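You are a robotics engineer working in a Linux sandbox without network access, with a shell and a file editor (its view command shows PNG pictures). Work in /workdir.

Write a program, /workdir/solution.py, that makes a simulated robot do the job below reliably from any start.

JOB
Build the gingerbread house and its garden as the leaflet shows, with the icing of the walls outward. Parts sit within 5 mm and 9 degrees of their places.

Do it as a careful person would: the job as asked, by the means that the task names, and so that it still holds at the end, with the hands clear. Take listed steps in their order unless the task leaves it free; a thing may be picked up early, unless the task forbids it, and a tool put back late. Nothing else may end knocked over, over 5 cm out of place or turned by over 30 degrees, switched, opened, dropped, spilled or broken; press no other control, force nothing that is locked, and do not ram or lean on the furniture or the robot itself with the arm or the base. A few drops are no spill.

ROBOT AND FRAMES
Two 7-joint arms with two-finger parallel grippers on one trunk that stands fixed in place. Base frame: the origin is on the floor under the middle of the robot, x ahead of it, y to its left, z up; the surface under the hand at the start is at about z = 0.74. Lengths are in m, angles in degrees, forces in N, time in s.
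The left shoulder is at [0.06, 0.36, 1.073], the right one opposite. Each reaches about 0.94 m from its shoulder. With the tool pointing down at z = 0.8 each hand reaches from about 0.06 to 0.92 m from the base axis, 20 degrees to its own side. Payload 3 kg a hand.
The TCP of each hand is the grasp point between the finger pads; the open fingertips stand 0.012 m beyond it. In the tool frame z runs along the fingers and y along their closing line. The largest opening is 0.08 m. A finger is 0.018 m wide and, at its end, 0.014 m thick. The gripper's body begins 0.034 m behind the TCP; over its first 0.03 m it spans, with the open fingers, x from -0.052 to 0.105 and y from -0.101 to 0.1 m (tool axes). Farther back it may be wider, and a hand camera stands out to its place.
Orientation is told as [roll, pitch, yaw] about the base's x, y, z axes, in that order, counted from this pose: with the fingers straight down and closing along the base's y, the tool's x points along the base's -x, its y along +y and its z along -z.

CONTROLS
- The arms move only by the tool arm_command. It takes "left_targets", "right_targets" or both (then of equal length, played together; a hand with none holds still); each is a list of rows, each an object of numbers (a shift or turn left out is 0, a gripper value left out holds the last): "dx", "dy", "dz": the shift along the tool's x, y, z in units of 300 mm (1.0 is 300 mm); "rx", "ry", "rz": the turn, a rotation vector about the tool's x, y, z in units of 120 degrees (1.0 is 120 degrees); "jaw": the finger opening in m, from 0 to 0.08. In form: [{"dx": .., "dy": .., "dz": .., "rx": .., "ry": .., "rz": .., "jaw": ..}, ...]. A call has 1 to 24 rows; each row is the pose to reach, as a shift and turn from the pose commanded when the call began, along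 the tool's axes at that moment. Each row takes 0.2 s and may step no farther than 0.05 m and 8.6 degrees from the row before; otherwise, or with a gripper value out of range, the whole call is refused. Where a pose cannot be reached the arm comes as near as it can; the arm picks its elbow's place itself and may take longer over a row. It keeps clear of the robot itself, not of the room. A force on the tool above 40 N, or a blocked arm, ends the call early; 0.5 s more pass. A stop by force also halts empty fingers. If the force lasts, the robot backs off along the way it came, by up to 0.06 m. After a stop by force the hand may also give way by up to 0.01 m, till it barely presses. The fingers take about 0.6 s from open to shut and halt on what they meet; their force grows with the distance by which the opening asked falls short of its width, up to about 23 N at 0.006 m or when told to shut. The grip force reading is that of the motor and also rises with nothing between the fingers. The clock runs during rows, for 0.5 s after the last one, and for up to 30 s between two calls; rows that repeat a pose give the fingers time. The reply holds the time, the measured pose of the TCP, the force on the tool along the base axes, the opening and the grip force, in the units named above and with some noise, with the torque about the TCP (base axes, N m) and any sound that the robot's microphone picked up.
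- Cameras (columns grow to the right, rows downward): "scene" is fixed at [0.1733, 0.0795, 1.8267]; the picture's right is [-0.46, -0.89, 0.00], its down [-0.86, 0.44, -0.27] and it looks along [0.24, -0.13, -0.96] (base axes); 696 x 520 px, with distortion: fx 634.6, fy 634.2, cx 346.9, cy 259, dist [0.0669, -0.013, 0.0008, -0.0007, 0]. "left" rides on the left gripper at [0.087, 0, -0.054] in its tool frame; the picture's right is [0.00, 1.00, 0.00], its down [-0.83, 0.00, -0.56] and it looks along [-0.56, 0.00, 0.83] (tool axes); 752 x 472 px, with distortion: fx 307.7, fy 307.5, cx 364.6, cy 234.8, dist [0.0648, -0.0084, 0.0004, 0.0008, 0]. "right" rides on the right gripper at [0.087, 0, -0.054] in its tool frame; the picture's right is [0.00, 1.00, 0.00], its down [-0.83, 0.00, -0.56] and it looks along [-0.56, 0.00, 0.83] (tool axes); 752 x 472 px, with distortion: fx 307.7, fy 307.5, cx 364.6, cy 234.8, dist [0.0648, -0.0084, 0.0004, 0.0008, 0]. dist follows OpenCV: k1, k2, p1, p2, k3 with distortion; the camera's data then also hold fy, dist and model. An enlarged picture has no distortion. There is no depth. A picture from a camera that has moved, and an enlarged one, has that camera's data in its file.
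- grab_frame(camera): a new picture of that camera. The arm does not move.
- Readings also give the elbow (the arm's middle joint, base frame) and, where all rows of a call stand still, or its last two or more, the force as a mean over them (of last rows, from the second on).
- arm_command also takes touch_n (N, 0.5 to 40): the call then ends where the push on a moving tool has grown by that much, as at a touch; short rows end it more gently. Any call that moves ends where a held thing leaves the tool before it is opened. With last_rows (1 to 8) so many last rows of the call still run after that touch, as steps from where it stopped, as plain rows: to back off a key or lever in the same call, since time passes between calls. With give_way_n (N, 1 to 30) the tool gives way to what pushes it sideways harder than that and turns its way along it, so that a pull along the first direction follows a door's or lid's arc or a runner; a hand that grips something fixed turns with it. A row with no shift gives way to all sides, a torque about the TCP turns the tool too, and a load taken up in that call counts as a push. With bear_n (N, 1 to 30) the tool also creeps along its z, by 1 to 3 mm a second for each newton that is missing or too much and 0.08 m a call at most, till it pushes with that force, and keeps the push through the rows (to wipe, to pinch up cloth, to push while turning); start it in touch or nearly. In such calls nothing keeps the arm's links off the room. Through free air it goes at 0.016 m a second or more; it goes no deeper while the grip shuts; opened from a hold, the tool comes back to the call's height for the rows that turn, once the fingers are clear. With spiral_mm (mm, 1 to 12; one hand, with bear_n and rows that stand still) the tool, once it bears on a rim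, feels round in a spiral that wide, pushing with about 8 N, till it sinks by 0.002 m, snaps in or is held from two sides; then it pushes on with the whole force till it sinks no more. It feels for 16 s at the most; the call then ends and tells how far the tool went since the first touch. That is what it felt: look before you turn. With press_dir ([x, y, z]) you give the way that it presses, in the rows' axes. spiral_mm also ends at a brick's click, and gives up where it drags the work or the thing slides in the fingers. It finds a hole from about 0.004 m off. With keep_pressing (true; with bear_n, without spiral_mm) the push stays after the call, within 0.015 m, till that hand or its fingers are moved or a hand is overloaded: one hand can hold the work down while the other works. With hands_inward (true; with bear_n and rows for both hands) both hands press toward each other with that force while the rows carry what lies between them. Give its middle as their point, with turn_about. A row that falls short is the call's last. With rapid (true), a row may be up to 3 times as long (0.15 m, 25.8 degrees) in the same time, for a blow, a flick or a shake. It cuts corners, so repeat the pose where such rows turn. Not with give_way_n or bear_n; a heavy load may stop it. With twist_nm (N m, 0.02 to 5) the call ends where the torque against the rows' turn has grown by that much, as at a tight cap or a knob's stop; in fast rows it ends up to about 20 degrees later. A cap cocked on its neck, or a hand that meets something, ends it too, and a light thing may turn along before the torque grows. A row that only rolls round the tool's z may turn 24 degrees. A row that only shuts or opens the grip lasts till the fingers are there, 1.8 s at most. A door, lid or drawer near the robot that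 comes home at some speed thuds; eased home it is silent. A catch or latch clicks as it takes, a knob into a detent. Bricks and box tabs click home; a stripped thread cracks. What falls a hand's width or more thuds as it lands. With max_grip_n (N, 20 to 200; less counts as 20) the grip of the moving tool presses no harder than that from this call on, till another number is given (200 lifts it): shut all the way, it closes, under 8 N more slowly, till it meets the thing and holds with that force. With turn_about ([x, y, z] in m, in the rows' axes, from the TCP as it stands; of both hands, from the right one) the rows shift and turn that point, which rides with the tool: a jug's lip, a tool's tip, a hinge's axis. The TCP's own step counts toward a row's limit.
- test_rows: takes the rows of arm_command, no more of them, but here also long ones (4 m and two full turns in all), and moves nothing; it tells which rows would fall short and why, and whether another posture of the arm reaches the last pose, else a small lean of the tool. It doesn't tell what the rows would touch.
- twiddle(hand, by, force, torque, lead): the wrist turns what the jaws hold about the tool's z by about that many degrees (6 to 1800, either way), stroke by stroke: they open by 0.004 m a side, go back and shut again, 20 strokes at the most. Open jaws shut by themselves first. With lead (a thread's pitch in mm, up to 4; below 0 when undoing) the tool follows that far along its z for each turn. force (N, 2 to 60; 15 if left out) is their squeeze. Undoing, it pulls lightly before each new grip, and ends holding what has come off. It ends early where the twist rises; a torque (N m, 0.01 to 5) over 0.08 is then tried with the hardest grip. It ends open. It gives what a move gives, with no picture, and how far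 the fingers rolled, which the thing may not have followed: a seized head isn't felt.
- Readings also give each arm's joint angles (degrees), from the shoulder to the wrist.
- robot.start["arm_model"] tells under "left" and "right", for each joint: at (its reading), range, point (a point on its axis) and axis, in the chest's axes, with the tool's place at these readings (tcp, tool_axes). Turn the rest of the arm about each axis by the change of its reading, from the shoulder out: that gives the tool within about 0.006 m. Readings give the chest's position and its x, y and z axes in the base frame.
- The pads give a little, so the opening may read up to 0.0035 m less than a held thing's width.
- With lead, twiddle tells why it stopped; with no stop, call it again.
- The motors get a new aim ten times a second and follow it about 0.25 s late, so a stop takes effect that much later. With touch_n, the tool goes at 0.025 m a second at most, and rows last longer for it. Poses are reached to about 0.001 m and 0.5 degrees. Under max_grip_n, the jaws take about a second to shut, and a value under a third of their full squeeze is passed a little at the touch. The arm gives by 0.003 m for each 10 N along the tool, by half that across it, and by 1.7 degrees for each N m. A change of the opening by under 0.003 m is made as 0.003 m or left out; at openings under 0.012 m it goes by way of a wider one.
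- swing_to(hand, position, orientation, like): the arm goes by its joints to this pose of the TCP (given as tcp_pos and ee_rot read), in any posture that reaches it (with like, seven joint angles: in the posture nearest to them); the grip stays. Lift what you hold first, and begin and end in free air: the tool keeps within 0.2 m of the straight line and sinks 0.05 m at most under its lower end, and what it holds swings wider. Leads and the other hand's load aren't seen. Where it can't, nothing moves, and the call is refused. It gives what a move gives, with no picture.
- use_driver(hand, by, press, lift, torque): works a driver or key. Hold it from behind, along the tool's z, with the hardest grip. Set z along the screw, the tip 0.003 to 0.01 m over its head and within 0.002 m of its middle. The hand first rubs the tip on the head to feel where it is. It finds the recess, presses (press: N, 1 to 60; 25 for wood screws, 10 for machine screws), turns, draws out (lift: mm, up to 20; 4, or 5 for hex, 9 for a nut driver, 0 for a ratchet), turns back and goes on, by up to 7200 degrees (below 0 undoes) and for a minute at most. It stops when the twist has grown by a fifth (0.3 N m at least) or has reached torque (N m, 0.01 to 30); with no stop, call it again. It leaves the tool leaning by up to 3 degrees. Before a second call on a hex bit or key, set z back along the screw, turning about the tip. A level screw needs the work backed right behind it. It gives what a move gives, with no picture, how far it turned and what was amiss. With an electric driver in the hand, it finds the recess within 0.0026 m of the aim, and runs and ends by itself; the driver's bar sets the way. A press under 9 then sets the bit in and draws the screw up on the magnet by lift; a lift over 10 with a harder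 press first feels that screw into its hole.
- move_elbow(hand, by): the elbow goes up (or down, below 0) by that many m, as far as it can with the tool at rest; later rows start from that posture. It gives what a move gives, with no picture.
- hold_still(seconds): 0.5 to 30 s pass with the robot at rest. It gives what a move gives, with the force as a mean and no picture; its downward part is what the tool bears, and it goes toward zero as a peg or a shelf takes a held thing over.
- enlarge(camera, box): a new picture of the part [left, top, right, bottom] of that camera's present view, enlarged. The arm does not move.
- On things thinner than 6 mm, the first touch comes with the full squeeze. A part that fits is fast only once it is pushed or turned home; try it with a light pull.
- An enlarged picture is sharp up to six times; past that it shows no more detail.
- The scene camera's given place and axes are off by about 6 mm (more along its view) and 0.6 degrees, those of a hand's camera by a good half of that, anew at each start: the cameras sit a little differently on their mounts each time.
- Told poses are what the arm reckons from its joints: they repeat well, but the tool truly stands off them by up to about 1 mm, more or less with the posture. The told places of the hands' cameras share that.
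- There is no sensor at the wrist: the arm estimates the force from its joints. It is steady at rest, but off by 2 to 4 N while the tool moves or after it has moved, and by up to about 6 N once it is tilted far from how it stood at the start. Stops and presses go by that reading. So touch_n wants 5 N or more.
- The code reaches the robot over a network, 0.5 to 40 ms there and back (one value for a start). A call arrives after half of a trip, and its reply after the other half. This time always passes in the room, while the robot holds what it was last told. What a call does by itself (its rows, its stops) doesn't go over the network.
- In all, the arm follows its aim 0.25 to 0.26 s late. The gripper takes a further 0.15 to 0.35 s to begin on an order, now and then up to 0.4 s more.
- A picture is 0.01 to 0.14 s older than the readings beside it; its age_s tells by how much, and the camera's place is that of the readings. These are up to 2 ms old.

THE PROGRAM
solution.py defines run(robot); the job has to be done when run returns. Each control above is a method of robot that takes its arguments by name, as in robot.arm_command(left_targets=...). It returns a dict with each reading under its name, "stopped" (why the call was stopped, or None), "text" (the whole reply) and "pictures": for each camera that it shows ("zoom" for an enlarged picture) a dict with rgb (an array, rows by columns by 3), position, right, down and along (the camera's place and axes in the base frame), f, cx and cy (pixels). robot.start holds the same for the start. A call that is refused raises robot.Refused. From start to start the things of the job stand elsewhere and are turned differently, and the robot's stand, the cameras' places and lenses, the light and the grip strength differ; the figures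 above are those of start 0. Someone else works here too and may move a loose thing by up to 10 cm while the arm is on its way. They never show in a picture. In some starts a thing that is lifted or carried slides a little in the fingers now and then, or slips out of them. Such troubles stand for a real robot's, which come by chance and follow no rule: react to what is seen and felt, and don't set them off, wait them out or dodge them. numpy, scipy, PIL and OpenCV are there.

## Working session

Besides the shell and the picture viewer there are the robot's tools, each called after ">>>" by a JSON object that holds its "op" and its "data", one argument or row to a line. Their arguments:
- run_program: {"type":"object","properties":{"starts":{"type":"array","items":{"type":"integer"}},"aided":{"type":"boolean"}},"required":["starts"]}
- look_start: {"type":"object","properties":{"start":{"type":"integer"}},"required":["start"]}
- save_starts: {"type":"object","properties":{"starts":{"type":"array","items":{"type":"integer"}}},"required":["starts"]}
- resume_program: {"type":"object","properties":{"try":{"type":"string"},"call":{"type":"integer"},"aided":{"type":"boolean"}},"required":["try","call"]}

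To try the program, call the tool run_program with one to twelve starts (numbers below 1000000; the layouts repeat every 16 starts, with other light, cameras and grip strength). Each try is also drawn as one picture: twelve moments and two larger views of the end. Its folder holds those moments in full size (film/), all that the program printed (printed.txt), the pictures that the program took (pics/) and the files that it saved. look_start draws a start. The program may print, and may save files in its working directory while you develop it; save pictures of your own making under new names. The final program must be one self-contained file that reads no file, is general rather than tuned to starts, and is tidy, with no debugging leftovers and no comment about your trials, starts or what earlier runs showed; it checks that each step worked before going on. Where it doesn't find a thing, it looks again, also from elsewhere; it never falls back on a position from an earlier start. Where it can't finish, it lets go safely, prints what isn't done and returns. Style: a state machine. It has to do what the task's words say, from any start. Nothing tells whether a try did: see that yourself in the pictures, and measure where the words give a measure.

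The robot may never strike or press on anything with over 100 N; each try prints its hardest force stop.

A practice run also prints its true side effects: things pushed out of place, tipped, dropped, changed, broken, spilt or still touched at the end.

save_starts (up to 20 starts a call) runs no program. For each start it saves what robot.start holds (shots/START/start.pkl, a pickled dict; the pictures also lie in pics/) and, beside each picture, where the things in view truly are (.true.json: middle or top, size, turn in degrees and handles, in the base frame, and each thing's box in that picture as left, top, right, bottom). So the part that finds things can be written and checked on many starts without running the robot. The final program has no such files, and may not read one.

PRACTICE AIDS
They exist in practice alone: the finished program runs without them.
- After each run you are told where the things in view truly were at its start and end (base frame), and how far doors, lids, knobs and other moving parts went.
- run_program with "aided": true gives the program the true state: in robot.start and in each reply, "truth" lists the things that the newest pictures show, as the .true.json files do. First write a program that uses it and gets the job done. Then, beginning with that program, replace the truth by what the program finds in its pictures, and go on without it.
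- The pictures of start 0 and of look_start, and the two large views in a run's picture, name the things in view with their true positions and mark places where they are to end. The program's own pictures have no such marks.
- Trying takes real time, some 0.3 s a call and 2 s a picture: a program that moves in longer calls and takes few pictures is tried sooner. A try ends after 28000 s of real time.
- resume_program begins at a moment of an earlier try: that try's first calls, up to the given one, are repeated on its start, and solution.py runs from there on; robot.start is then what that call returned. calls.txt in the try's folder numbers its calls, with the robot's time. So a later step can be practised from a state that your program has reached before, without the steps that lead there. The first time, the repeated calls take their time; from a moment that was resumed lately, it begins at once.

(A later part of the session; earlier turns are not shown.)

```bash
cd /workdir; cat dev/src/70_job.py; cat dev/debug.py
```

```text
# ------------------------------------------------------------------------------------------ job

State = Enum("State", "SURVEY NEXT CHOOSE SEARCH STUDY PLAN DRAG PICK CARRY ALIGN MEASURE SEAT RELEASE VERIFY "
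                      "INSPECT RECOVER LET_GO PARK DONE")


class Job:
    """The state machine.  Each state is a method that returns the next state or raises a Setback."""

    PATIENCE = 12

    def __init__(self, robot):
        self.world = World(Rig(robot))
        self.strategy = Strategy(self.world)
        self.surveyed, self.inspections = False, 0
        # The present step: the part that it needs, and the part that is being moved for it.
        self.step, self.setbacks, self.searches = None, 0, 0
        self.needed = self.part = self.last_seen = None
        # The present move: its plan, where the part came from, and how it is being set down.
        self.route = self.origin = self.arm = self.wide = None
        self.stance = self.seat_pose = self.height = None
        self.drift, self.seatings, self.short = np.eye(4), 0, 0.0
        self.hold_doubted = self.hold_measured = self.base_checked = False

    def run(self):
        state = State.SURVEY
        while state is not State.DONE:
            try:
                state = getattr(self, state.name.lower())()
            except Setback as setback:
                print(f"{self.step.kind.name if self.step else 'table'}, {state.name.lower()}: {setback}")
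                self.setbacks += 1
                following = State.RECOVER if self.setbacks < self.PATIENCE + 3 else State.LET_GO
                state = {State.LET_GO: State.PARK, State.PARK: State.DONE}.get(state, following)
        for step in self.steps_left():
            print(f"Not done: {step.kind.name}")

    def steps_left(self):
        return [step for step in STEPS if not any(part.step is step for part in self.world.parts)]

    def candidates(self):
        return [part for part in self.world.parts if part.kind is self.step.kind and part.step is None]

    # Finding out what to do.

    def survey(self):
        self.world.survey()
        self.surveyed = True
        return State.NEXT

    def next(self):
        left = self.steps_left()
        self.step, self.setbacks, self.searches, self.last_seen = left[0] if left else None, 0, 0, None
        for arm in self.world.arms:
            arm.mishaps = []
        return State.CHOOSE if left else State.INSPECT

    def choose(self):
        """Of the parts that would do for the step, takes the easiest; but first one that the step would wall in."""
        parts = [part for part in self.candidates() if part.pose is not None]
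        if self.setbacks >= self.PATIENCE:
            return State.PARK
        if len(parts) < sum(step.kind is self.step.kind for step in self.steps_left()) and not (parts and self.searches):
            return State.SEARCH
        goal = self.strategy.goal(self.step)

        def effort(part):
            if norm(part.pose[:3, 3] - goal.pose[:3, 3]) < 45:
                return 0
            plan = self.strategy.direct(part, goal)
            return plan.cost if plan else 99 - part.centre[2] / 100

        self.needed = min(parts, key=effort) if len(parts) > 1 else parts[0]
        self.part = self.strategy.endangered(self.step) or self.needed
        return State.PLAN if self.part.slab is self.world.rack else State.STUDY

    def search(self):
        """Looks for the step's parts, first where one was last seen and then farther and farther from there."""
        world, from_rack = self.world, any(self.step.kind is kind for kind, _ in RACK_PARTS)
        near = self.last_seen if self.last_seen is not None else (world.rack if from_rack else world.board).centre
        places = [(slab, np.array((x, 0, 0))) for slab in world.slabs for x in (0, 150, -150)]
        places += [(world.board, np.array((0, -170, 0))), (world.rack, np.array((0, 170, 0)))]
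        places.sort(key=lambda place: norm(place[0].centre + place[1] - near) + norm(place[1]))
        slab, aside = places[self.searches % len(places)]
        self.searches += 1
        if self.searches == 2:
            world.recheck()
        world.sweep(slab, [part for part in world.parts if part in world.waiting() or part in self.candidates()], aside)
        if all(part.pose is None for part in self.candidates()):
            raise Setback("not found")
        return State.CHOOSE

    def study(self):
        """Looks closely at the chosen part, to know just how it lies."""
        part = self.part
        self.last_seen = part.centre
        found = self.world.fit_part(part, self.world.study(part))
        if found.quality > (0.35 if part.slab else 0.55):
            part.pose = found.pose
            return State.PLAN
        self.setbacks += 0.5
        if self.world.recheck():
            return State.CHOOSE
        part.pose = part.slab = None
        return State.SEARCH

    def plan(self):
        """Plans to bring the part to its place, to set it down in a better way first or to clear what hinders it."""
        part, strategy, due = self.part, self.strategy, self.part is self.needed
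        if due and self.world.in_place(part.kind, part.pose, self.step):
            part.slab, part.step = self.world.base, self.step
            return State.NEXT
        goal = strategy.goal(next(step for step in self.steps_left() if step.kind is part.kind))
        self.route = strategy.direct(part, goal) if due else None
        if part.detours < 5 and (not self.route or self.route.cost > 9):
            bound = self.route.cost + 1 if self.route else np.inf
            self.route = strategy.detour(part, goal, None if due else self.needed, bound) or self.route
        if self.route:
            return State.PICK
        if not due:
            part.detours += 1
            return State.CHOOSE
        if strategy.within_reach(part):
            raise Setback("no grip would bring the part to its place")
        self.part = strategy.obstacle(part) or part
        return State.DRAG if self.part is part else State.STUDY

    # Moving a part.

    def approach(self, arm, stance, opening):
        """Brings the hand over the part and looks at it once more.  Returns the tool's pose for it, None if it is gone."""
        world, part = self.world, self.part
        self.arm, self.wide, self.height, self.last_seen = arm, opening, None, part.centre
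        arm.mishaps.append(stance.tool)
        arm.grip(opening)
        above = raised(backed_off(stance.tool), 35)
        joints = arm.chain.follow(stance.joints, above)
        world.bring(arm, above, stance.joints if joints is None else joints)
        view = arm.look(part.centre, part.shape.radius + 15)
        found = fit(part, [view], world.scene(part), (1, 1, 0.3, 0.3, 0.3, 1), (4, 2.5, 1.5), frame(part.centre))
        if found.quality < 0.4 and view.fill(part, world.scene(part))[1] > 0.25:
            self.setbacks += 1
            return None
        return shifted(stance.tool, (found.quality > 0.4) * (moved(found.pose, part.shape.centre) - part.centre))

    def drag(self):
        """Draws a part that lies too tight for the fingers to where there is room, with their tips on top of it."""
        part = self.part
        way = None if part.slab else self.strategy.drag(part)
        if not way:
            raise Setback("no grip would do")
        arm, stance, shift = way
        tool = self.approach(arm, stance, 0)
        if tool is not None:
            arm.move(raised(tool, 8), 5, touch=10)
            arm.glide(tool, 1.5, touch=6)
            arm.command(arm.rows(arm.tool, 1) * 3 + arm.rows(shifted(arm.tool, shift), 7)[:21], bear_n=5)
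            arm.move(raised(arm.tool, 45), 5)
            part.pose = shifted(part.pose, (arm.tool - tool)[:3, 3] * (1, 1, 0))
            self.setbacks += 1
        return State.STUDY if self.setbacks < self.PATIENCE else State.PARK

    def pick(self):
        """Grips the part and lifts it."""
        part, (_, arm, hold, stance, target) = self.part, self.route
        tool = self.approach(arm, stance, hold.width + 2 * stance.gap)
        if tool is None:
            return State.STUDY if self.setbacks < self.PATIENCE else State.PARK
        arm.move(backed_off(tool), 5, touch=10)
        arm.move(tool, 2.5, touch=8)
        arm.pinch(hold.width)
        if not (arm.gripping and -5.5 < arm.opening - hold.width < 2.5 and arm.opening > 2):
            raise Setback(f"the fingers closed to {arm.opening:.0f} mm")
        arm.mishaps.pop()
        arm.load, arm.held, self.seatings = part, inverse(hold.tool), 0
        self.hold_doubted, self.base_checked = part.pegged and target.depth > 0, False
        self.origin = Target(part.pose, part.slab, part.kind.depth * bool(part.slab), ((0.8, 0), (4, 1), (8, 2)))
        way, part.slab = part.pose[:3, 2] if self.origin.depth else UP, None
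        arm.move(shifted(arm.tool, way * 25), 4)
        return State.CARRY

    def check_hold(self):
        if not self.arm.gripping:
            raise Setback("the part slipped out of the fingers")
        self.part.pose = self.drift @ self.arm.tool @ self.arm.held
        self.last_seen = self.part.centre

    def tool_at(self, height, askew=False):
        """Where the tool has to be told to go for the held part to stand at a height over its place."""
        middle = frame(self.seat_pose[:3, 3])
        pose = raised(middle @ frame(rz=askew * self.route.target.turn) @ inverse(middle) @ self.seat_pose, height)
        return inverse(self.drift) @ pose @ inverse(self.arm.held)

    def carry(self):
        """Brings the part over its place, to where it hangs clear of all round it."""
        world, arm, part, target = self.world, self.arm, self.part, self.route.target
        self.drift, self.hold_measured = np.eye(4), False
        self.check_hold()
        planner = world.planner(arm)
        self.stance = planner.best_stance(planner.placings(part.kind, inverse(arm.held), self.route.hold.width, target))
        if not self.stance:
            self.seatings += 5
            raise Setback("the part cannot be set down with this grip")
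        self.seat_pose, self.wide = self.stance.tool @ arm.held, self.route.hold.width + 2 * self.stance.gap
        heights = np.arange(target.depth + 12, 150, 4)
        poses = np.array([self.tool_at(height, True) @ arm.held for height in heights])
        self.height = heights[np.argmax(planner.relief.clearance(moved(poses, part.shape.skin)) >= 7)]
        above = self.tool_at(self.height, True)
        self.seatings += 2
        arm.mishaps.append(self.stance.tool)
        if norm(offset(arm.tool, above)) < 25:
            arm.move(above, 4, touch=10)
        else:
            joints = arm.chain.follow(self.stance.joints, above)
            world.bring(arm, above, self.stance.joints if joints is None else joints)
        arm.mishaps.pop()
        self.seatings -= 2
        return State.ALIGN

    # Setting a part down.

    def look_at_place(self):
        """The view from the hand.  On the base, it tells how far the hand truly stands off its told pose."""
        world, view, before = self.world, self.arm.look(), self.world.base.pose
        if self.route.target.slab is world.base:
            if world.follow(world.base, [view]):
                self.seat_pose = world.base.pose @ inverse(before) @ self.seat_pose
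                self.drift = world.anchor(view, self.seat_pose[:3, 3])
            elif not self.base_checked:
                self.base_checked = not world.recheck()
                raise Setback("the base was not seen in its place")
        return view

    def has_slipped(self):
        """Whether the hand's camera shows the part to sit otherwise in the fingers than is believed."""
        view, part = self.look_at_place(), self.part
        self.check_hold()
        found = fit_either(part, [view], self.world.scene(part), (0.5, 0.4, 0.5, 0.4, 0.6, 0.4), (4, 0.6, 4, 1, 10, 1),
                           0.15, self.drift @ self.arm.tool)
        shift, turn = difference(part.shape, found.pose, part.pose)
        return shift > 2.5 or turn > 5

    def align(self):
        """Checks the part against its place, and lowers it to just over the mouth."""
        depth = self.route.target.depth
        self.check_hold()
        if (self.has_slipped() or self.hold_doubted) and not self.hold_measured:
            return State.MEASURE
        if self.height < depth + 25:
            return State.SEAT
        self.arm.move(self.tool_at(self.height - 4, True), 3, touch=8)
        self.height = depth + 12
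        self.arm.move(self.tool_at(self.height, True), 2.5, touch=7)
        return State.ALIGN

    def measure(self):
        """Finds how the part sits in the fingers, with the other hand's camera looking at it from the side."""
        world, arm, part = self.world, self.arm, self.part
        self.height = max(self.height, self.route.target.depth + 32)
        arm.move(self.tool_at(self.height, True), 5, touch=10)
        view = self.look_at_place()
        self.check_hold()
        witness, tool = world.planner(arm.other), self.drift @ arm.tool
        witness.others = np.array([arm.joints, self.stance.joints])
        views = world.examine(part, view, witness)
        guesses = [(0, part.pose), (0.06, raised(part.pose, -7))]
        guesses += [(0.08, tool @ frame(ry=turn) @ arm.held) for turn in (-18, 18)]
        spread = np.array([2, 0.6, 2, 2.5, 5, 2.5]) * (1 if len(views) > 1 else 0.3)
        fits = [(fit(Body(part.shape, pose), views, world.scene(part), spread, (6, 4, 2.5, 1.5), tool), doubt)
                for doubt, pose in guesses]
        found = max(fits, key=lambda pair: pair[0].quality - pair[1])[0]
        if found.quality > 0.35:
            arm.held = inverse(tool) @ found.pose
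        self.hold_doubted, self.hold_measured = False, True
        return State.ALIGN

    def seat(self):
        """Lowers the part gently into its place; after two misses, each time a little to another side."""
        arm, target, drop = self.arm, self.route.target, self.stance.drop
        self.seatings += 1
        if self.seatings > 2:
            self.drift = shifted(self.drift, 1.4 * frame(rz=120 * self.seatings)[:3, 0])
        self.hold_doubted = True
        if target.turn:
            arm.move(self.tool_at(self.height - 2), 2, touch=10)
        arm.move(self.tool_at(max(target.depth, drop) + 5), 2, touch=7)
        goal = self.tool_at(drop)
        if not arm.glide(goal, 1.5, 7, self.tool_at(max(target.depth, drop) + 3)) and arm.tool[2, 3] > goal[2, 3] + 2:
            arm.glide(goal, 1.0, 9)
        self.check_hold()
        self.short = arm.tool[2, 3] - goal[2, 3]
        if self.short > np.clip(target.depth - 5.5 - drop, 2.5 if target.slab else 7, 8):
            raise Setback(f"the part was held up {self.short:.0f} mm over its place")
        if target.depth and self.seatings < 3 and self.has_slipped():
            raise Setback("the part has turned in the fingers")
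        return State.RELEASE

    def open_and_rise(self):
        arm, arm.load = self.arm, None
        arm.grip(self.wide)
        arm.move(backed_off(arm.tool), 5)
        arm.move(raised(arm.tool, 35), 10)

    def release(self):
        part, target = self.part, self.route.target
        part.pose, part.slab, part.detours = self.seat_pose, target.slab, part.detours + (not target.step)
        self.open_and_rise()
        return State.VERIFY if target.step else State.CHOOSE

    def verify(self):
        """Checks that the part sits in its place: from the hand as it stands and, in any doubt, also from the side."""
        world, part = self.world, self.part
        view = self.look_at_place()
        part.pose = shifted(self.seat_pose, -self.step.aside * world.base.pose[:3, 0])
        found, placed = world.judge(part, self.step, [view], 0.6)
        if not placed or self.short > 2:
            bar = 0.2 if part.kind.depth > 10 and self.short <= 2 else 0.45
            found, placed = world.judge(part, self.step, world.examine(part, view), bar)
        if not placed:
            self.condemn(part, found)
            raise Setback("the part does not sit in its place")
        part.pose, part.step = found.pose, self.step
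        return State.NEXT

    def condemn(self, part, found):
        """Takes back the belief that the part is built in."""
        near = norm(found.pose[:3, 3] - part.pose[:3, 3]) < 12 and part.kind.depth > 10
        part.pose, part.slab, part.step = found.pose if found.quality > 0.4 else None, part.slab if near else None, None

    def inspect(self):
        """Looks over the whole house, and does again what is no longer in its place."""
        world = self.world
        self.inspections += 1
        if self.inspections > 3:
            return State.PARK
        points = np.vstack([part.marks[::8] for part in world.parts])
        views = world.views_of(points, world.scene(), 4, (300,), (30, 50), None)
        if not world.follow(world.base, views) and world.recheck():
            return State.INSPECT
        for view in views:
            world.anchor(view, world.base.centre)
        for part in world.parts:
            if not world.judge(part, part.step, views, 0.45)[1]:
                closer = world.examine(part, None)
                found, placed = world.judge(part, part.step, closer, 0)
                missing = any(fill < 0.4 and shown > 0.3 for fill, shown in (view.fill(part, world.scene(part))
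                                                                             for view in closer))
                if missing or (found.quality > 0.5 and not placed):
                    print(f"{part.kind.name}: no longer in its place")
                    self.condemn(part, found)
        return State.NEXT if self.steps_left() else State.PARK

    # When things go wrong, and at the end.

    def recover(self):
        """After a setback: tries again with the part if it is still held, or puts it back; else begins the step anew."""
        arm = self.arm
        if not self.surveyed:
            return State.SURVEY if self.setbacks < 3 else State.PARK
        if arm and arm.load and arm.gripping:
            if self.height and norm((arm.tool @ arm.held - self.seat_pose)[:2, 3]) < 15:
                arm.move(raised(arm.tool, max(self.tool_at(self.height)[2, 3] - arm.tool[2, 3], 0)), 3)
            if self.route.target is not self.origin and (self.seatings >= 5 or self.setbacks >= self.PATIENCE):
                arm.mishaps.append(self.route.pick.tool)
                self.route, self.seatings = self.route._replace(target=self.origin), 0
            return State.CARRY
        if arm and arm.load:
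            self.part.pose = None
        if arm and (arm.load or arm.tool[2, 3] < self.world.table + 160):
            self.open_and_rise()
        return State.CHOOSE if self.step else State.INSPECT

    def let_go(self):
        """Lowers what is still held until it touches something, and leaves it there."""
        if self.arm and self.arm.load:
            self.arm.glide(raised(self.arm.tool, self.world.table + 15 - self.arm.tool[2, 3]), 3, touch=6)
            self.open_and_rise()
        return State.PARK

    def park(self):
        for arm in self.world.arms:
            self.world.park(arm)
        return State.DONE


def run(robot):
    Job(robot).run()
# ---- development only
import pickle, time, traceback, sys, warnings
warnings.filterwarnings('ignore',message='Gimbal')
_LOG=open('log.txt','w',buffering=1); _REC=[]; _VIEWS={}; _N=[0]; _JOB=[None]; _TRUTH=[[]]; _STATE=['']
_NAMES={id(v):k for k,v in list(globals().items()) if isinstance(v,Shape)}
np.set_printoptions(precision=1,suppress=True,linewidth=200)
def _py(T): return np.r_[T[:3,3],Rotation.from_matrix(T[:3,:3]).as_euler('xyz',degrees=True)]
def _log(*a): print(*a,file=_LOG)
def _idx(j): return -1 if j is None or j.step is None else [s is j.step for s in STEPS].index(True)
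def _pack(bs): return [(_NAMES[id(b.shape)],b.pose.copy()) for b in bs]
_call=Rig.call
def _rcall(self,control,**kw):
    _N[0]+=1
    try: r=_call(self,control,**kw)
    except Setback as e:
        _log('   REFUSED',_N[0],str(e)[:100],{k:np.round(v,3).tolist() if k!='hand' else v for k,v in kw.items() if 'targets' not in k},[a.joints.tolist() for a in self.arms]); raise
    if r.get('truth'): _TRUTH[0]=r['truth']
    if r.get('stopped'): _log('   STOP',_N[0],control,r['stopped'][:200].replace('stopped in row','row'),[np.round(r[h+'_wrist_force'],1) for h in('left','right')])
    snd=[l for l in r.get('text','').split('\n') if 'sound' in l.lower() or 'heard' in l.lower()]
    if snd: _log('   SOUND',_N[0],snd)
    return r
Rig.call=_rcall
_look=Arm.look
def _alook(self,*a,**k):
    v=_look(self,*a,**k); v.n=_N[0]; v.arm=self; v.truth=_TRUTH[0]; return v
Arm.look=_alook
_fit=fit
def fit(body,views,scene,*a,**k):
    f=_fit(body,views,scene,*a,**k); who=sys._getframe(1).f_code.co_name
    if who=='refine': _RF.append(f); return f
    if who=='fit_either': who=sys._getframe(2).f_code.co_name
    if who!='fits': _note(who,body,views,scene,f)
    return f
def _note(who,body,views,scene,f):
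    nm=_NAMES[id(body.shape)]; c=moved(f.pose,body.shape.centre)
    _REC.append(dict(who=who,step=_idx(_JOB[0]),state=_STATE[0],name=nm,start=body.pose.copy(),pose=f.pose,q=f.quality,scene=_pack(scene),
        views=[dict(n=v.n,pose=v.pose.copy(),focus=v.focus,middle=v.middle,lens=v.lens,hands=_pack(v.hands),gain=v.arm.gain) for v in views]))
    P=moved(f.pose,body.shape.corners); mid=(P.min(0)+P.max(0))/2
    tr=[(np.array(t['centre'])*1000-mid,t.get('tilt')) for t in views[-1].truth if 'centre' in t and norm(np.array(t['centre'])*1000-mid)<9 and who!='anchor'][:1]
    _log(f'   #{len(_REC)-1} {who} {nm} v{[v.n for v in views]} q={f.quality:.2f}/{f.last:.2f} d={offset(body.pose,f.pose)}',*(['T',*tr[0]] if tr else []))
_refine=refine; _RF=[]
def refine(kind,pose,views,scene,floor):
    _RF.clear(); f=_refine(kind,pose,views,scene,floor); _note('refine',Body(kind.shape,pose),views,scene,f)
    _log('      at',_py(f.pose),'rivals',[(round(float(g.quality),2),round(float(angle(g.pose[:3,2],f.pose[:3,2])))) for g in sorted(_RF,key=lambda g:-g.quality) if angle(g.pose[:3,2],f.pose[:3,2])>30][:2]); return f
def _wrap(name):
    m=getattr(Job,name)
    def w(self):
        _JOB[0]=self; _STATE[0]=name; t=time.process_time(); n=_N[0]
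        if name!='next': _log(f'{_idx(self)} {name.upper()} call {n} clock {self.world.rig.readings["clock"]:.0f}')
        try: r=m(self)
        except Setback as e:
            _log('   SETBACK',e); raise
        finally:
            if time.process_time()-t>3: _log(f'   cpu {time.process_time()-t:.1f}')
        if name=='plan' and r is State.PICK:
            p=self.route; _log(f'   {self.part.kind.name} {p.arm.name} cost {p.cost:.1f} w {p.hold.width} hold {_py(p.hold.tool@DOWN)} gap {p.pick.gap} tool {_py(p.pick.tool@DOWN)}')
            if not p.target.step: _log(f'   NOTE detour({self.part.kind.name}{" in hole" if p.target.slab else ""})')
        if name=='pick' and r is State.CARRY: _log(f'   opening {self.arm.opening:.1f} squeeze {self.arm.squeeze:.0f} width {self.route.hold.width}')
        if name=='carry': _log(f'   cost {self.stance.cost:.1f} gap {self.stance.gap} drop {self.stance.drop} height {self.height} tool {_py(self.stance.tool@DOWN)}')
        if name=='verify': _log('   placed',np.round(difference(self.part.shape,self.part.pose,self.world.base.pose@self.step.goal),1),'short',round(self.short,1))
        if name=='measure': _log('   held',offset(inverse(self.route.hold.tool),self.arm.held))
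        if name=='next' and _idx(self)>=_STOP: return State.PARK
        if r is State.PARK and name!='inspect' and self.step is not None and _SKIP and not (self.arm and self.arm.load):
            _log('   NOTE SKIPPED'); _SKIPS.append(1); self.candidates()[0].step=self.step; self.inspections=9
            if len(_SKIPS)<3 and _idx(self)>5: return State.NEXT
        return r
    setattr(Job,name,w)
_STOP=99; _SKIP=True; _SKIPS=[]; Job.PATIENCE=7
for _s in State:
    if _s is not State.DONE: _wrap(_s.name.lower())
_print=print
def print(*a,**k):
    if k: _print(*a,**k)
    elif 'longer' in str(a[0]): _log('   NOTE',*a)
def run(robot):
    try: Job(robot).run()
    except Exception:
        _log(traceback.format_exc()); _print(traceback.format_exc()[-600:])
    finally:
        j=_JOB[0]; _log('END calls',_N[0],'cpu',round(time.process_time()))
        pickle.dump(dict(rec=_REC,parts=[(p.kind.name,p.pose,p.step is not None) for p in j.world.parts],slabs=_pack([s for s in j.world.slabs if s.pose is not None]),leaflets=_pack(j.world.leaflets),
            arms=[(a.mount,a.shift,a.gain) for a in j.world.arms],start=dict(robot.start),homes=[p.slab is not None for p in j.world.parts]),open('rec.pkl','wb'))
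```

```bash
cd /workdir; ls runs | tail -30 | tr '\n' ' '; echo; grep -h "left the tool" -B6 -A3 runs/02[1-4]_*/log.txt | grep -v '^   #' | cut -c1-230 | head -80
```

```text
021_start32 021_start33 021_start34 021_start35 021_start36 021_start37 021_start38 021_start39 022_start40 022_start41 022_start42 022_start43 022_start44 022_start45 022_start46 022_start47 023_start19 023_start22 023_start25 023_start26 024_start48 024_start49 024_start50 024_start51 024_start52 024_start54 024_start56 024_start59 025_start52 026_start52 
0 MEASURE call 105 clock 164
   STOP 113 swing_to stopped (left hand): the held thing left the tool; the commanded pose is now the measured one [array([-0.5,  0.6,  0.3]), array([-0.5,  0.8,  0.8])]
   SETBACK the right arm was stopped: stopped (left hand): the held thing left the tool; the commanded pose is now the measured one
   cpu 3.5
0 RECOVER call 113 clock 181
0 CHOOSE call 116 clock 185
--
   SETBACK the part has turned in the fingers
11 RECOVER call 542 clock 897
   STOP 543 arm_command row 6 (right hand): the held thing left the tool; the commanded pose is now the measured one [array([ 0.9, -0.6, -0.7]), array([ 2. ,  0.8, -1.2])]
   SETBACK the right hand was held up
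11 RECOVER call 543 clock 899
11 CHOOSE call 546 clock 903
--
   cpu 9.4
   green gumdrop right cost 5.1 w 17.5 hold [ 0.  0. 21.  0. 36.  0.] gap 7 tool [ 335.6 -393.7  778.2    0.    36.     2.7]
16 PICK call 1337 clock 2134
   opening 16.0 squeeze 10 width 17.5
16 CARRY call 1346 clock 2160
   STOP 1350 arm_command row 4 (right hand): the held thing left the tool; the commanded pose is now the measured one [array([ 1. , -1.1, -2.1]), array([ 1.3,  2.2, -2.6])]
   SETBACK the right hand was held up
16 RECOVER call 1350 clock 2171
16 CHOOSE call 1353 clock 2175
--
8 PLAN call 309 clock 502
   lower tree half left cost 1.1 w 8 hold [ 0.  0. 38.  0. 15.  0.] gap 7 tool [532.9 374.7 795.8   0.2  14.9 -90.1]
8 PICK call 309 clock 502
   opening 7.4 squeeze 17 width 8
8 CARRY call 319 clock 519
   STOP 321 swing_to stopped (left hand): the held thing left the tool; the commanded pose is now the measured one [array([ 0.2, -1.3,  1.4]), array([ 1.8, -1.6, -0.7])]
   SETBACK the left arm was stopped: stopped (left hand): the held thing left the tool; the commanded pose is now the measured one
8 RECOVER call 321 clock 522
8 CHOOSE call 324 clock 526
8 SEARCH call 324 clock 526
```

```bash
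cd /workdir; cat runs/024_*/log.txt | grep "opening" | awk '{k=$6; n[k]++; o[k]=o[k]" "$2"/"$4} END {for (k in n) print k, n[k], substr(o[k],1,420)}'; cat dev/show.py | head -60; cat dev/t14.py
```

```text
17.5 32  15.5/13 15.7/9 15.5/12 15.7/10 15.7/9 15.7/9 16.3/6 16.0/5 16.3/6 15.7/10 15.9/9 15.9/8 16.0/7 16.1/7 15.8/8 16.0/10 15.8/7 16.1/8 15.5/13 15.5/14 15.5/12 15.2/14 15.5/12 15.8/11 15.8/10 15.5/10 16.0/5 16.4/6 16.4/6 16.4/4 15.4/11 15.4/13
33.8 1  32.9/18
9.8 16  9.0/25 9.5/8 9.5/8 9.1/19 9.2/15 9.1/20 8.9/22 9.1/22 8.9/24 9.2/25 9.0/20 9.0/20 9.4/8 9.4/8 9.0/22 9.0/24
29.3 9  28.1/6 28.1/6 27.7/9 27.6/11 27.6/8 27.7/8 27.4/11 27.2/12 27.4/11
8 82  6.1/27 5.9/9 6.7/28 6.1/24 6.8/26 6.3/26 6.3/30 6.5/24 6.5/27 6.3/26 6.5/29 7.2/16 7.6/8 7.6/8 7.2/16 7.2/16 7.6/8 7.6/7 7.2/16 7.2/16 7.6/8 7.0/23 7.0/22 7.1/20 6.9/18 6.7/21 7.0/20 7.1/19 6.8/23 7.2/21 7.2/18 6.7/26 6.8/24 6.8/24 6.8/24 6.8/23 6.8/26 6.7/23 6.7/23 7.0/23 6.5/24 6.3/14 6.7/28 5.9/27 5.9/13 6.3/24 6.7/28 6.3/24 6.7/28 6.7/20 6.7/24 6.8/22 6.8/15 7.2/22 6.5/22 6.5/22 6.8/22 6.8/24 6.5/20 6.8/15 6.8/2
10 15  9.7/1 8.8/18 8.7/18 8.8/13 8.7/19 8.7/17 8.4/21 8.6/17 8.9/23 8.9/21 8.9/19 9.4/14 9.0/18 9.4/13 9.4/13
14 8  13.0/15 13.3/7 13.5/12 13.5/14 12.9/19 13.0/15 13.3/8 13.2/17
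20 17  18.2/13 18.2/14 19.0/5 19.0/6 18.6/9 18.4/10 18.4/10 18.4/10 18.4/9 18.1/15 18.1/13 18.4/12 18.4/12 18.7/6 18.7/6 18.0/14 18.0/13
"""show.py RUN idx idx ... : overlays of recorded fits -> pics/a.png ; 'f' prefix = full picture"""
from off import *
import glob,sol
def load(run):
    d=glob.glob(f'/workdir/runs/*{run}')[-1]; return d,pickle.load(open(d+'/rec.pkl','rb'))
def unpack(L): return [Body(getattr(sol,n),p) for n,p in L]
def views(d,r):
    out=[]
    for v in r['views']:
        calls=[l.split() for l in open(d+'/calls.txt') if l[0].isdigit()]
        k=[int(l[0]) for l in calls if l[3] in('grab_frame','enlarge')].index(v['n'])
        f=sorted((g for g in glob.glob(d+'/pics/*.png') if '/000_' not in g),key=lambda g:int(os.path.basename(g).split('_')[0]))[k]
        p=dict(rgb=cv2.imread(f)[...,::-1],f=v['focus'][0],fy=v['focus'][1],cx=v['middle'][0]+.5,cy=v['middle'][1]+.5,dist=v['lens'])
        out.append(View(p,v['pose'],unpack(v['hands']),v['gain'])); out[-1].n=v['n']
    return out
if __name__=='__main__':
    ims=[];full=False
    for a in sys.argv[1:]:
        if 'start' in a: d,R=load(a); continue
        full=a[0]=='f'; k=int(a.lstrip('f')); r=R['rec'][k]; b=Body(getattr(sol,r['name']),r['pose']); sc=unpack(r['scene'])
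        for v in views(d,r):
            im=draw(v,[b]+sc,[b]+sc) if full else draw(v,[b],sc,crop=b,size=380)
            ims.append(label(im,f"#{k} {r['who']} {r['name']} v{v.n} q{r['q']:.2f}"))
    grid(ims,2 if full else min(4,len(ims)))
from show import *
# slip alarms of a shape: tight | loose
ims=[]; name=sys.argv[1]
for run in sys.argv[2:]:
    d,R=load(run); L=[(k,r) for k,r in enumerate(R['rec']) if r['who']=='has_slipped' and name in r['name']]
    P=[(a,b) for a,b in zip(L[::2],L[1::2]) if b[1]['q']>a[1]['q']+.15]
    for pair in P[:1]+P[1:][-1:]:
        for k,r in pair:
            b=Body(getattr(sol,r['name']),r['pose']); v=views(d,r)[0]
            ims.append(label(draw(v,[b],unpack(r['scene']),crop=b,size=380),f"{run[-2:]} #{k} {r['state']} q{r['q']:.2f} {offset(r['start'],r['pose']).round().astype(int)}"))
grid(ims[:12],4)
```

```bash
cd /workdir; grep -n "left the tool" runs/0*/log.txt | cut -c1-90; echo; grep -A22 "8 PICK call 309" runs/024_start56/log.txt | cut -c1-200; echo; sed -n '/^0 PICK/,/^1 CHOOSE/p' runs/024_start48/log.txt | cut -c1-200 | head -70
```

```text
runs/020_start16/log.txt:80:   STOP 393 arm_command row 1 (right hand): the held thing lef
runs/020_start18/log.txt:67:   STOP 119 arm_command row 1 (right hand): the held thing lef
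runs/024_start48/log.txt:118:   STOP 113 swing_to stopped (left hand): the held thing left
runs/024_start48/log.txt:119:   SETBACK the right arm was stopped: stopped (left hand): th
runs/024_start51/log.txt:533:   STOP 543 arm_command row 6 (right hand): the held thing le
runs/024_start51/log.txt:1425:   STOP 1350 arm_command row 4 (right hand): the held thing 
runs/024_start56/log.txt:316:   STOP 321 swing_to stopped (left hand): the held thing left
runs/024_start56/log.txt:317:   SETBACK the left arm was stopped: stopped (left hand): the

8 PICK call 309 clock 502
   #181 approach LOWER_TREE v[315] q=0.95/0.95 d=[-0.1 -0.6  0.1 -0.4  0.  -0.8] T [0.6 0.3 0.1] 0
   opening 7.4 squeeze 17 width 8
8 CARRY call 319 clock 519
   STOP 321 swing_to stopped (left hand): the held thing left the tool; the commanded pose is now the measured one [array([ 0.2, -1.3,  1.4]), array([ 1.8, -1.6, -0.7])]
   SETBACK the left arm was stopped: stopped (left hand): the held thing left the tool; the commanded pose is now the measured one
8 RECOVER call 321 clock 522
8 CHOOSE call 324 clock 526
8 SEARCH call 324 clock 526
   #182 follow RACK v[327, 330, 333] q=1.00/0.99 d=[-0.2 -0.  -0.6  0.   0.  -0. ]
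   #183 fit_part UPPER_TREE v[327, 330, 333] q=0.75/0.76 d=[ 0.   0.5  0.3  0.6 -0.6 -0.3] T [ 0.2 -0.1 -0.1] 0
   #184 fit_part UPPER_TREE v[327, 330, 333] q=0.78/0.81 d=[ 0.1  0.1  0.2  0.  -0.1  0.3] T [0.1 0.  0.1] 0
   #185 fit_part FENCE v[327, 330, 333] q=0.89/0.92 d=[ 0.   0.7 -0.3  0.9 -0.4  0.8] T [-0.8 -0.4  0.5] 0
   #186 fit_part FENCE v[327, 330, 333] q=0.89/0.92 d=[ 0.2  0.1  0.   0.1 -0.3  0.3] T [-0.4 -0.5  0.5] 0
   #187 refine LOWER_TREE v[327, 330, 333] q=0.82/0.84 d=[ 0.   0.  -0.1  0.  -0.   0. ] T [-0.6 -0.5 -0.5] 0
      at [532.6 375.5 758.5  -0.1  -0.2  89.3] rivals []
   cpu 3.3
8 CHOOSE call 333 clock 537
8 STUDY call 333 clock 537
   #188 refine LOWER_TREE v[336, 340] q=0.72/0.75 d=[-0.4  0.6 -1.   0.3  0.3  0.1] T [ 0.  -0.1  0.5] 0
      at [532.  375.1 757.5   0.2   0.1  89.4] rivals []
8 PLAN call 340 clock 552
   lower tree half left cost 1.7 w 8 hold [ 0.  0. 38.  0. -0.  0.] gap 7 tool [532.1 375.2 795.5  -0.2  -0.1 -90.6]

0 PICK call 60 clock 81
   #45 approach GABLE v[65] q=0.98/0.98 d=[-0.2 -0.2 -0.1 -0.3 -0.1 -0.1] T [-0.1 -1.3 -0.6] 0
   opening 6.1 squeeze 27 width 8
0 CARRY call 69 clock 117
   cost 0.2 gap 7 drop 1.5 height 26 tool [453.8  -6.1 830.   -0.    0.  -87.6]
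0 ALIGN call 72 clock 124
   #46 follow BASE v[74] q=0.99/0.99 d=[-0.3 -0.4 -0.  -0.   0.   0. ] T [ 0.6 -0.9  0.1] 0
   #47 anchor BASE v[74] q=0.99/0.99 d=[-0.3 -0.4 -0.1 -0.   0.   0. ]
   #48 has_slipped GABLE v[74] q=0.70/0.70 d=[ 0.3  0.5 -0.1  0.9 -0.1 -0.2] T [ 0.9  0.1 -0.4] 0
   #49 has_slipped GABLE v[74] q=0.84/0.84 d=[  0.    0.7 -13.    0.9   2.8  -0.1]
0 SEAT call 74 clock 125
   #50 follow BASE v[78] q=0.98/0.98 d=[-0.2  0.   0.1 -0.  -0.   0. ] T [ 0.2 -0.8 -0. ] 0
   #51 anchor BASE v[78] q=0.98/0.98 d=[-0.2  0.   0.1 -0.  -0.   0. ]
   #52 has_slipped GABLE v[78] q=0.68/0.68 d=[ 0.1 -0.3 -0.   0.2 -0.1  0.3] T [ 1.  -0.6 -0.5] 1
   #53 has_slipped GABLE v[78] q=0.89/0.89 d=[12.9 -1.5 -6.9 -1.2 -8.5  0.3]
   SETBACK the part has turned in the fingers
0 RECOVER call 78 clock 130
0 CARRY call 79 clock 133
   cost 0.2 gap 7 drop 1.5 height 26 tool [453.8  -6.1 830.   -0.    0.  -87.6]
0 ALIGN call 80 clock 134
   #54 follow BASE v[82] q=0.99/0.99 d=[-0.4 -0.1 -0.1 -0.   0.   0. ] T [ 0.4 -1.   0.1] 0
   #55 anchor BASE v[82] q=0.99/0.99 d=[-0.4 -0.1 -0.1 -0.   0.   0. ]
   #56 has_slipped GABLE v[82] q=0.69/0.69 d=[ 0.2  0.1 -0.1  0.6 -0.1 -0.1] T [ 1.   0.1 -0.7] 1
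   #57 has_slipped GABLE v[82] q=0.91/0.91 d=[  7.1   0.2 -10.7   0.6  -2.9  -0.1]
0 MEASURE call 82 clock 135
   #58 follow BASE v[85] q=1.00/1.00 d=[-0.3 -0.2 -0.  -0.   0.  -0.1] T [ 0.4 -0.8  0.1] 0
   #59 anchor BASE v[85] q=1.00/1.00 d=[-0.3 -0.2 -0.  -0.  -0.  -0.1]
   #60 anchor BASE v[88] q=0.98/0.98 d=[-0.3  0.8  0.5  0.   0.  -0. ]
   #61 anchor BASE v[92] q=1.00/1.00 d=[ 0.1  0.7  0.3 -0.  -0.   0. ]
   #62 measure GABLE v[92, 88, 85] q=0.72/0.67 d=[-2.4 -0.1 -1.2  0.5  1.2 -0.1] T [ 0.5 -1.6  0.6] 0
   #63 measure GABLE v[92, 88, 85] q=0.75/0.68 d=[-3.  -0.2  4.6  0.5  1.  -0.2] T [ 0.5 -2.5  1.7] 0
   #64 measure GABLE v[92, 88, 85] q=0.48/0.88 d=[-7.1 -0.7 -5.  -0.   5.8 -0.1] T [0.3 3.8 6.2] 0
   #65 measure GABLE v[92, 88, 85] q=0.48/0.72 d=[ 10.9  -0.2   1.4   0.5 -10.8  -0. ] T [ 0.5 -4.  -0.4] 0
   cpu 3.9
   held [-2.4 -0.1 -1.2  0.5  1.2 -0.1]
0 ALIGN call 92 clock 150
   #66 follow BASE v[94] q=1.00/1.00 d=[-0.3 -0.2 -0.1 -0.  -0.   0. ] T [ 0.5 -0.9  0.1] 0
   #67 anchor BASE v[94] q=1.00/1.00 d=[-0.3 -0.2 -0.1 -0.   0.   0. ]
   #68 has_slipped GABLE v[94] q=0.72/0.72 d=[ 0.5 -0.1  0.1 -0.   0.1  0. ] T [ 1.4 -1.3  0.6] 0
   #69 has_slipped GABLE v[94] q=0.91/0.91 d=[  3.8   0.  -15.4  -0.    1.6   0.2]
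0 ALIGN call 96 clock 154
   #70 follow BASE v[98] q=1.00/1.00 d=[-0.1 -0.1  0.  -0.  -0.  -0. ] T [ 0.3 -0.7  0. ] 0
   #71 anchor BASE v[98] q=1.00/1.00 d=[-0.1 -0.1  0.  -0.  -0.  -0. ]
   #72 has_slipped GABLE v[98] q=0.70/0.70 d=[0.7 0.1 0.2 0.1 0.1 0. ] T [ 0.4 -1.5  0.4] 1
   #73 has_slipped GABLE v[98] q=0.91/0.91 d=[10.1  0.2 -9.5  0.1 -4.3  0.1]
0 SEAT call 98 clock 155
   STOP 100 arm_command row 9 (left hand): the force on the tool changed by as much as was asked; the commanded pose now lies on the row's line, as far along as the tool got [array([0.1, 1.2, 1.5]), a
   STOP 101 arm_command row 5 (left hand): the force on the tool changed by as much as was asked; the commanded pose now lies on the row's line, as far along as the tool got [array([0.6, 2.2, 1.2]), a
   SETBACK the part was held up 9 mm over its place
0 RECOVER call 101 clock 161
0 CARRY call 102 clock 162
   cost 0.2 gap 7 drop 1.5 height 26 tool [454.6  -7.  831.2  -0.5  -1.2 -87.4]
0 ALIGN call 103 clock 163
   #74 follow BASE v[105] q=1.00/1.00 d=[-0.3 -0.1 -0.1 -0.   0.  -0. ] T [ 0.4 -0.9  0.1] 0
   #75 anchor BASE v[105] q=1.00/1.00 d=[-0.3 -0.1 -0.1 -0.   0.  -0. ]
   #76 has_slipped GABLE v[105] q=0.69/0.69 d=[ 0.7  0.2  0.2  0.2  0.1 -0.1] T [ 1.  -0.7  0.6] 1
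   #77 has_slipped GABLE v[105] q=0.88/0.88 d=[  3.    0.3 -13.1   0.2   1.7  -0.1]
0 MEASURE call 105 clock 164
   #78 follow BASE v[108] q=1.00/1.00 d=[-0.2 -0.1 -0.1 -0.   0.   0. ] T [ 0.4 -0.8  0.2] 0
   #79 anchor BASE v[108] q=1.00/1.00 d=[-0.2 -0.1 -0.1 -0.   0.   0. ]
   STOP 113 swing_to stopped (left hand): the held thing left the tool; the commanded pose is now the measured one [array([-0.5,  0.6,  0.3]), array([-0.5,  0.8,  0.8])]
   SETBACK the right arm was stopped: stopped (left hand): the held thing left the tool; the commanded pose is now the measured one
   cpu 3.5
0 RECOVER call 113 clock 181
0 CHOOSE call 116 clock 185
0 SEARCH call 116 clock 185
   #80 follow BASE v[121, 125, 129] q=0.87/0.83 d=[-0.1  0.1  0.4 -0.   0.   0. ] T [ 0.2 -0.7 -0.3] 0
   #81 fit_part UPPER_TREE v[121, 125, 129] q=0.87/0.00 d=[ 1.1  1.4  0.1  0.5 -1.6 -1.7] T [-0.2 -0.2 -0.7] 0
   #82 fit_part WALL v[121, 125, 129] q=0.92/0.99 d=[ 0.3  0.7 -0.4  0.3 -1.   0.3] T [-0.6 -0.4 -0.6] 0
   #83 fit_part LOWER_TREE v[121, 125, 129] q=0.92/0.94 d=[-0.8 -0.3 -0.1 -0.3 -0.1 -0.1] T [-0.  -1.4 -0.8] 0
```

```bash
cd /workdir; sed -n '/^0 SEARCH call 116/,/^1 CHOOSE/p' runs/024_start48/log.txt | grep -v "fit_part\|anchor\|follow" | cut -c1-170 | head -30; echo; sed -n 1425,1470p runs/024_start51/log.txt | grep -v "fit_part\|anchor\|follow"| cut -c1-170 | head -20; echo;  sed -n 72,84p runs/020_start16/log.txt | cut -c1-200; sed -n 60,72p runs/020_start18/log.txt | cut -c1-200; grep -n "^ *\(319\|320\|321\|322\) " runs/024_start56/calls.txt | cut -c1-250
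```

```text
0 SEARCH call 116 clock 185
   #88 refine ROOF v[121, 125, 129] q=0.90/0.93 d=[-2.7 -0.7  0.7  1.5  4.3  1.4] T [-0.2 -3.1  1. ] 0
      at [ 567.3 -259.6  758.8    1.5    4.5  -88.4] rivals []
   #89 refine STICK v[121, 125, 129] q=0.68/0.60 d=[  -0.1   -1.5   -0.3 -179.8   -0.    -0. ] T [0.2 0.2 0.1] 120
      at [ 469.8 -175.2  746.9   -9.3   90.   174.4] rivals [(0.71, 180)]
   #91 refine RED_GUMDROP v[121, 125, 129] q=0.85/0.72 d=[-0.5 -0.3 -0.  -0.   0.   0.6]
      at [ 385.5 -186.9  740.2    0.    -0.    17.4] rivals [(0.87, 180), (0.62, 92)]
   #92 refine GREEN_GUMDROP v[121, 125, 129] q=0.99/0.99 d=[-1.  -0.1 -0.1  0.   0.   2. ]
      at [ 474.7 -403.2  758.1    0.    -0.    25.2] rivals [(0.99, 180), (0.85, 92)]
   #93 refine GABLE v[121, 125, 129] q=0.77/0.70 d=[-0.  0. -0. -0. -0.  0.] T [-0.4  0.1  1. ] 0
      at [454.9  -6.9 759.   -0.5  -0.1  93.2] rivals []
   cpu 5.6
0 CHOOSE call 129 clock 207
0 STUDY call 129 clock 207
   #94 refine GABLE v[132, 136] q=0.76/0.66 d=[ 1.2  2.4  1.3  1.4 -0.2 -0.3] T [ 0.7 -0.8 -0.2] 0
      at [452.4  -5.9 760.3   0.9  -0.3  92.9] rivals []
0 PLAN call 136 clock 223
   front gable right cost 1.6 w 8 hold [  0.   0.  70.   0.  15. 180.] gap 7 tool [453.5  -6.3 830.2  -0.9  15.3 -87.3]
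0 PICK call 136 clock 223
   #95 approach GABLE v[141] q=0.67/0.67 d=[-0.9 -1.1  0.2 -0.   0.2 -0.9] T [-0.4 -0.2 -0.4] 0
   opening 5.9 squeeze 9 width 8
0 CARRY call 145 clock 242
   cost 0.4 gap 7 drop 1.5 height 26 tool [453.8  -6.1 830.    0.   15.   92.4]
0 ALIGN call 149 clock 250
   #98 has_slipped GABLE v[151] q=0.46/0.46 d=[ 0.1 -0.3 -0.3  0.4  0.1  0.3] T [ 1.3 -0.9 -0.4] 0
   #99 has_slipped GABLE v[151] q=0.81/0.81 d=[ -1.7  -0.5 -17.6  -0.4   1.8  -0.1]
0 MEASURE call 151 clock 251
   #104 measure GABLE v[164, 159, 154] q=0.62/0.43 d=[ 0.4 -1.3 -2.  -0.7  0.2 -0.7] T [ 0.9 -0.   1.2] 0
   #105 measure GABLE v[164, 159, 154] q=0.64/0.47 d=[ 0.4 -1.4  4.3 -0.7  0.2 -0.5] T [ 1. -0.  2.] 0
   #106 measure GABLE v[164, 159, 154] q=0.36/0.73 d=[ 0.1 -0.7 -3.   0.  -0.2  1.1] T [ 1.2 -5.5  4.3] 0

   STOP 1350 arm_command row 4 (right hand): the held thing left the tool; the commanded pose is now the measured one [array([ 1. , -1.1, -2.1]), array([ 1.3,  2.2, -2.6]
   SETBACK the right hand was held up
16 RECOVER call 1350 clock 2171
16 CHOOSE call 1353 clock 2175
16 SEARCH call 1353 clock 2175
   #851 refine RED_GUMDROP v[1357, 1361, 1364] q=0.92/0.97 d=[  1.6   1.3   0.    0.1   0.  -32.9]
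      at [ 302.5 -141.1  740.5    0.    -0.   -12.7] rivals [(0.95, 180), (0.85, 92)]
   SETBACK not found
16 RECOVER call 1364 clock 2190
16 CHOOSE call 1364 clock 2190
16 SEARCH call 1364 clock 2190
   #852 overlook BASE v[1368, 1370] q=0.45/0.50 d=[-2.8  1.1  0.   0.  -0.   0.3] T [-0.1  1.2 -0. ] 0
   #853 overlook RACK v[1368, 1370] q=0.87/0.63 d=[ 3.2  0.3 -0.1  0.   0.   0. ]
   #854 overlook BOARD v[1368, 1370] q=0.93/0.97 d=[ 1.1 -1.4  0.   0.   0.  -1.7]
   #856 refine RED_GUMDROP v[1374, 1378, 1382] q=0.93/0.94 d=[ 0.1 -0.5 -0.3 -0.  -0.  43. ]
      at [ 302.5 -141.6  740.1   -0.    -0.    30.3] rivals [(0.91, 180), (0.76, 92)]
   #857 refine GREEN_GUMDROP v[1374, 1378, 1382] q=0.71/1.00 d=[ 0.6 -0.3  0.8 -3.6 -2.9 12.3]
      at [373.6 -28.  810.8   8.5  31.4 -97.3] rivals []
   cpu 4.7
16 CHOOSE call 1382 clock 2219

   #51 fit_part CANE v[315, 319] q=0.74/0.50 d=[ 0.6  1.3  0.2  0.8 -0.2 -0.6] T [ 0.2 -0.1 -0.9] 3
-1 STUDY call 342 clock 523
   #52 fit_part CANE v[345, 349] q=0.78/0.56 d=[ 0.3  1.3  0.2  1.7 -0.5  0.3] T [ 0.   0.1 -0.8] 3
-1 STUDY call 372 clock 566
   #53 refine STICK v[375, 379] q=0.96/0.92 d=[  -0.2   -0.1    0.2 -180.    -0.1    0.2] T [ 0.6  0.6 -0.3] 120
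      at [ 469.4 -173.6  747.3  -35.1   89.9  -31.4]
-1 STUDY call 379 clock 578
   #54 fit_part LOLLIPOP v[383, 387] q=0.95/0.89 d=[-0.2  0.5 -0.5  1.   1.7  0.8]
   STOP 393 arm_command row 1 (right hand): the held thing left the tool; the commanded pose is now the measured one [array([ 2.8, -3.2, -1.9]), array([-1.1, -1.7, -1.2])]
      at [ 610.8 -319.8  758.2    0.4    0.    88.6]
-1 STUDY call 91 clock 152
   #48 refine RED_GUMDROP v[94, 98] q=0.69/0.50 d=[ 0.3 -0.6 -1.7 -5.6  2.1 15.9]
      at [ 591.6 -249.5  739.9    0.     0.1   26.7]
-1 STUDY call 106 clock 178
   #49 refine RED_GUMDROP v[109, 113] q=0.87/0.83 d=[ 0.  -0.3  0.1 -0.   0.1 28.3]
      at [ 424.  -264.7  757.4    0.1    0.1   26.5]
   STOP 119 arm_command row 1 (right hand): the held thing left the tool; the commanded pose is now the measured one [array([ 3.4,  2.2, -0.4]), array([ 0.7, -0.2,  1.9])]
-1 STUDY call 143 clock 235
   #50 refine GREEN_GUMDROP v[147, 150] q=0.96/0.92 d=[  5.2   8.9  -6.5  82.1  27.3 -67.9]
      at [ 682.7 -553.2  748.6 -179.5   88.2  -83.5]
-1 STUDY call 167 clock 270
   #51 refine GREEN_GUMDROP v[170, 174] q=0.71/0.41 d=[ 0.4  0.2 -0.3 -0.1  0.1  2.4]
319:319 519.0 s arm_command
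320:320 521.0 s arm_command
321:321 521.7 s swing_to
322:322 523.0 s arm_command
```

```bash
cd /workdir; cat runs/024_start56/printed.txt | head; ls runs/024_start56; head -c 1200 runs/024_start56/calls.txt; cat dev/sum.py
```

```text
calls.txt
film
film.png
log.txt
pics
printed.txt
rec.pkl
solution.py
1 1.8 s swing_to
2 3.3 s swing_to
3 4.3 s hold_still
4 4.3 s grab_frame
5 5.3 s hold_still
6 5.4 s grab_frame
7 8.3 s swing_to
8 11.6 s swing_to
9 12.6 s hold_still
10 12.6 s grab_frame
11 15.2 s swing_to
12 16.3 s hold_still
13 16.3 s grab_frame
14 19.5 s swing_to
15 20.5 s hold_still
16 20.5 s grab_frame
17 23.5 s swing_to
18 24.5 s hold_still
19 24.5 s grab_frame
20 26.7 s swing_to
21 27.8 s hold_still
22 27.8 s grab_frame
23 30.2 s swing_to
24 32.3 s swing_to
25 34.7 s swing_to
26 36.6 s swing_to
27 37.6 s hold_still
28 37.7 s grab_frame
29 40.1 s swing_to
30 41.1 s hold_still
31 41.1 s grab_frame
32 44.5 s swing_to
33 45.6 s hold_still
34 45.6 s grab_frame
35 48.4 s swing_to
36 49.4 s hold_still
37 49.5 s grab_frame
38 51.8 s swing_to
39 52.9 s hold_still
40 52.9 s grab_frame
41 56.3 s swing_to
42 57.3 s hold_still
43 57.3 s grab_frame
44 61.5 s swing_to
45 62.5 s hold_still
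46 62.6 s grab_frame
47 64.8 s swing_to
48 65.9 s hold_still
49 65.9 s grab_frame
50 69.8 s swing_to
51 72.2 s swing_to
52 73.2 s hold_still
53 73.2 s grab_frame
54 75.8 s swing_to
55 78.1 s swing_to
56 79.2 s hold_still
57 79.2 s grab_frame
58 82.8 s swing_to
59 86.3 s swing_to
60 87.3 s hold_still
61 87."""sum.py RUNGLOB : one line per step, with what went wrong"""
import sys,glob,re
verbose='-v' in sys.argv
for d in sorted(glob.glob('/workdir/runs/'+sys.argv[1]+'*')):
    print('==',d.split('/')[-1]); line='';cur=None;bad=False;state=''
    def flush():
        if line and (bad or verbose): print(line)
    for l in open(d+'/log.txt'):
        l=l.rstrip(); m=re.match(r'(-?\d+) ([A-Z_]+) call (\d+)',l)
        if m:
            state=m[2]
            if m[1]!=cur: flush(); cur=m[1]; line=f'{cur}@{m[3]}:'; bad=False
            if state in('SEARCH','LET_GO','DRAG','MEASURE'): line+=f' {state}@{m[3]}'; bad=bad or state!='MEASURE' or cur not in('11','12','13')
        elif l.startswith('END') or l.startswith('Traceback') or not l.startswith(' '): flush(); line=''; print(l)
        elif 'SETBACK' in l: line+=f' [{state[:4]}: {l.strip()[8:110].replace("the part ","")}]'; bad=True
        elif 'REFUSED' in l: line+=f' REF{l.split()[1]}'; bad=True
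        elif 'SOUND' in l: line+=' '+l.strip()[:90]; bad=True
        elif 'STOP' in l: line+=f' stop({state[:2]}{l.split()[1]}{"" if "as much as was asked" in l else " "+" ".join(l.split()[2:])[:90]})'; bad=bad or state!='SEAT' or "as much as was asked" not in l
        elif m:=re.search(r'(left|right) cost ([\d.]+) w ([\d.]+)',l): line+=f' {m[1][0]}{m[2]}'; bad=bad or float(m[2])>9
        elif m:=re.search(r'cost ([\d.]+) gap ([\d.]+) drop ([\d.]+) height ([\d.]+)',l): line+=f' c{m[1]}/g{m[2]}/d{m[3]}'*verbose
        elif m:=re.search(r'#(\d+) (approach|refine|fit_part) .* q=([\d.]+)',l):
            if float(m[3])<0.5: line+=f' #{m[1]}{m[2][:4]}={m[3]}'; bad=bad or cur!='-1'
        elif 'placed' in l: line+=' '+re.sub(r'\s+',' ',l[9:]).replace(' short ','s')
        elif l.startswith('   held'): line+=re.sub(r'\s+',' ',l[8:])
        elif 'cpu' in l and float(l.split()[-1])>25 and cur!='-1': line+=' cpu'+l.split()[-1]; bad=True
        elif 'NOTE' in l: line+=' '+l.strip()[5:]; bad=True
    flush()
```

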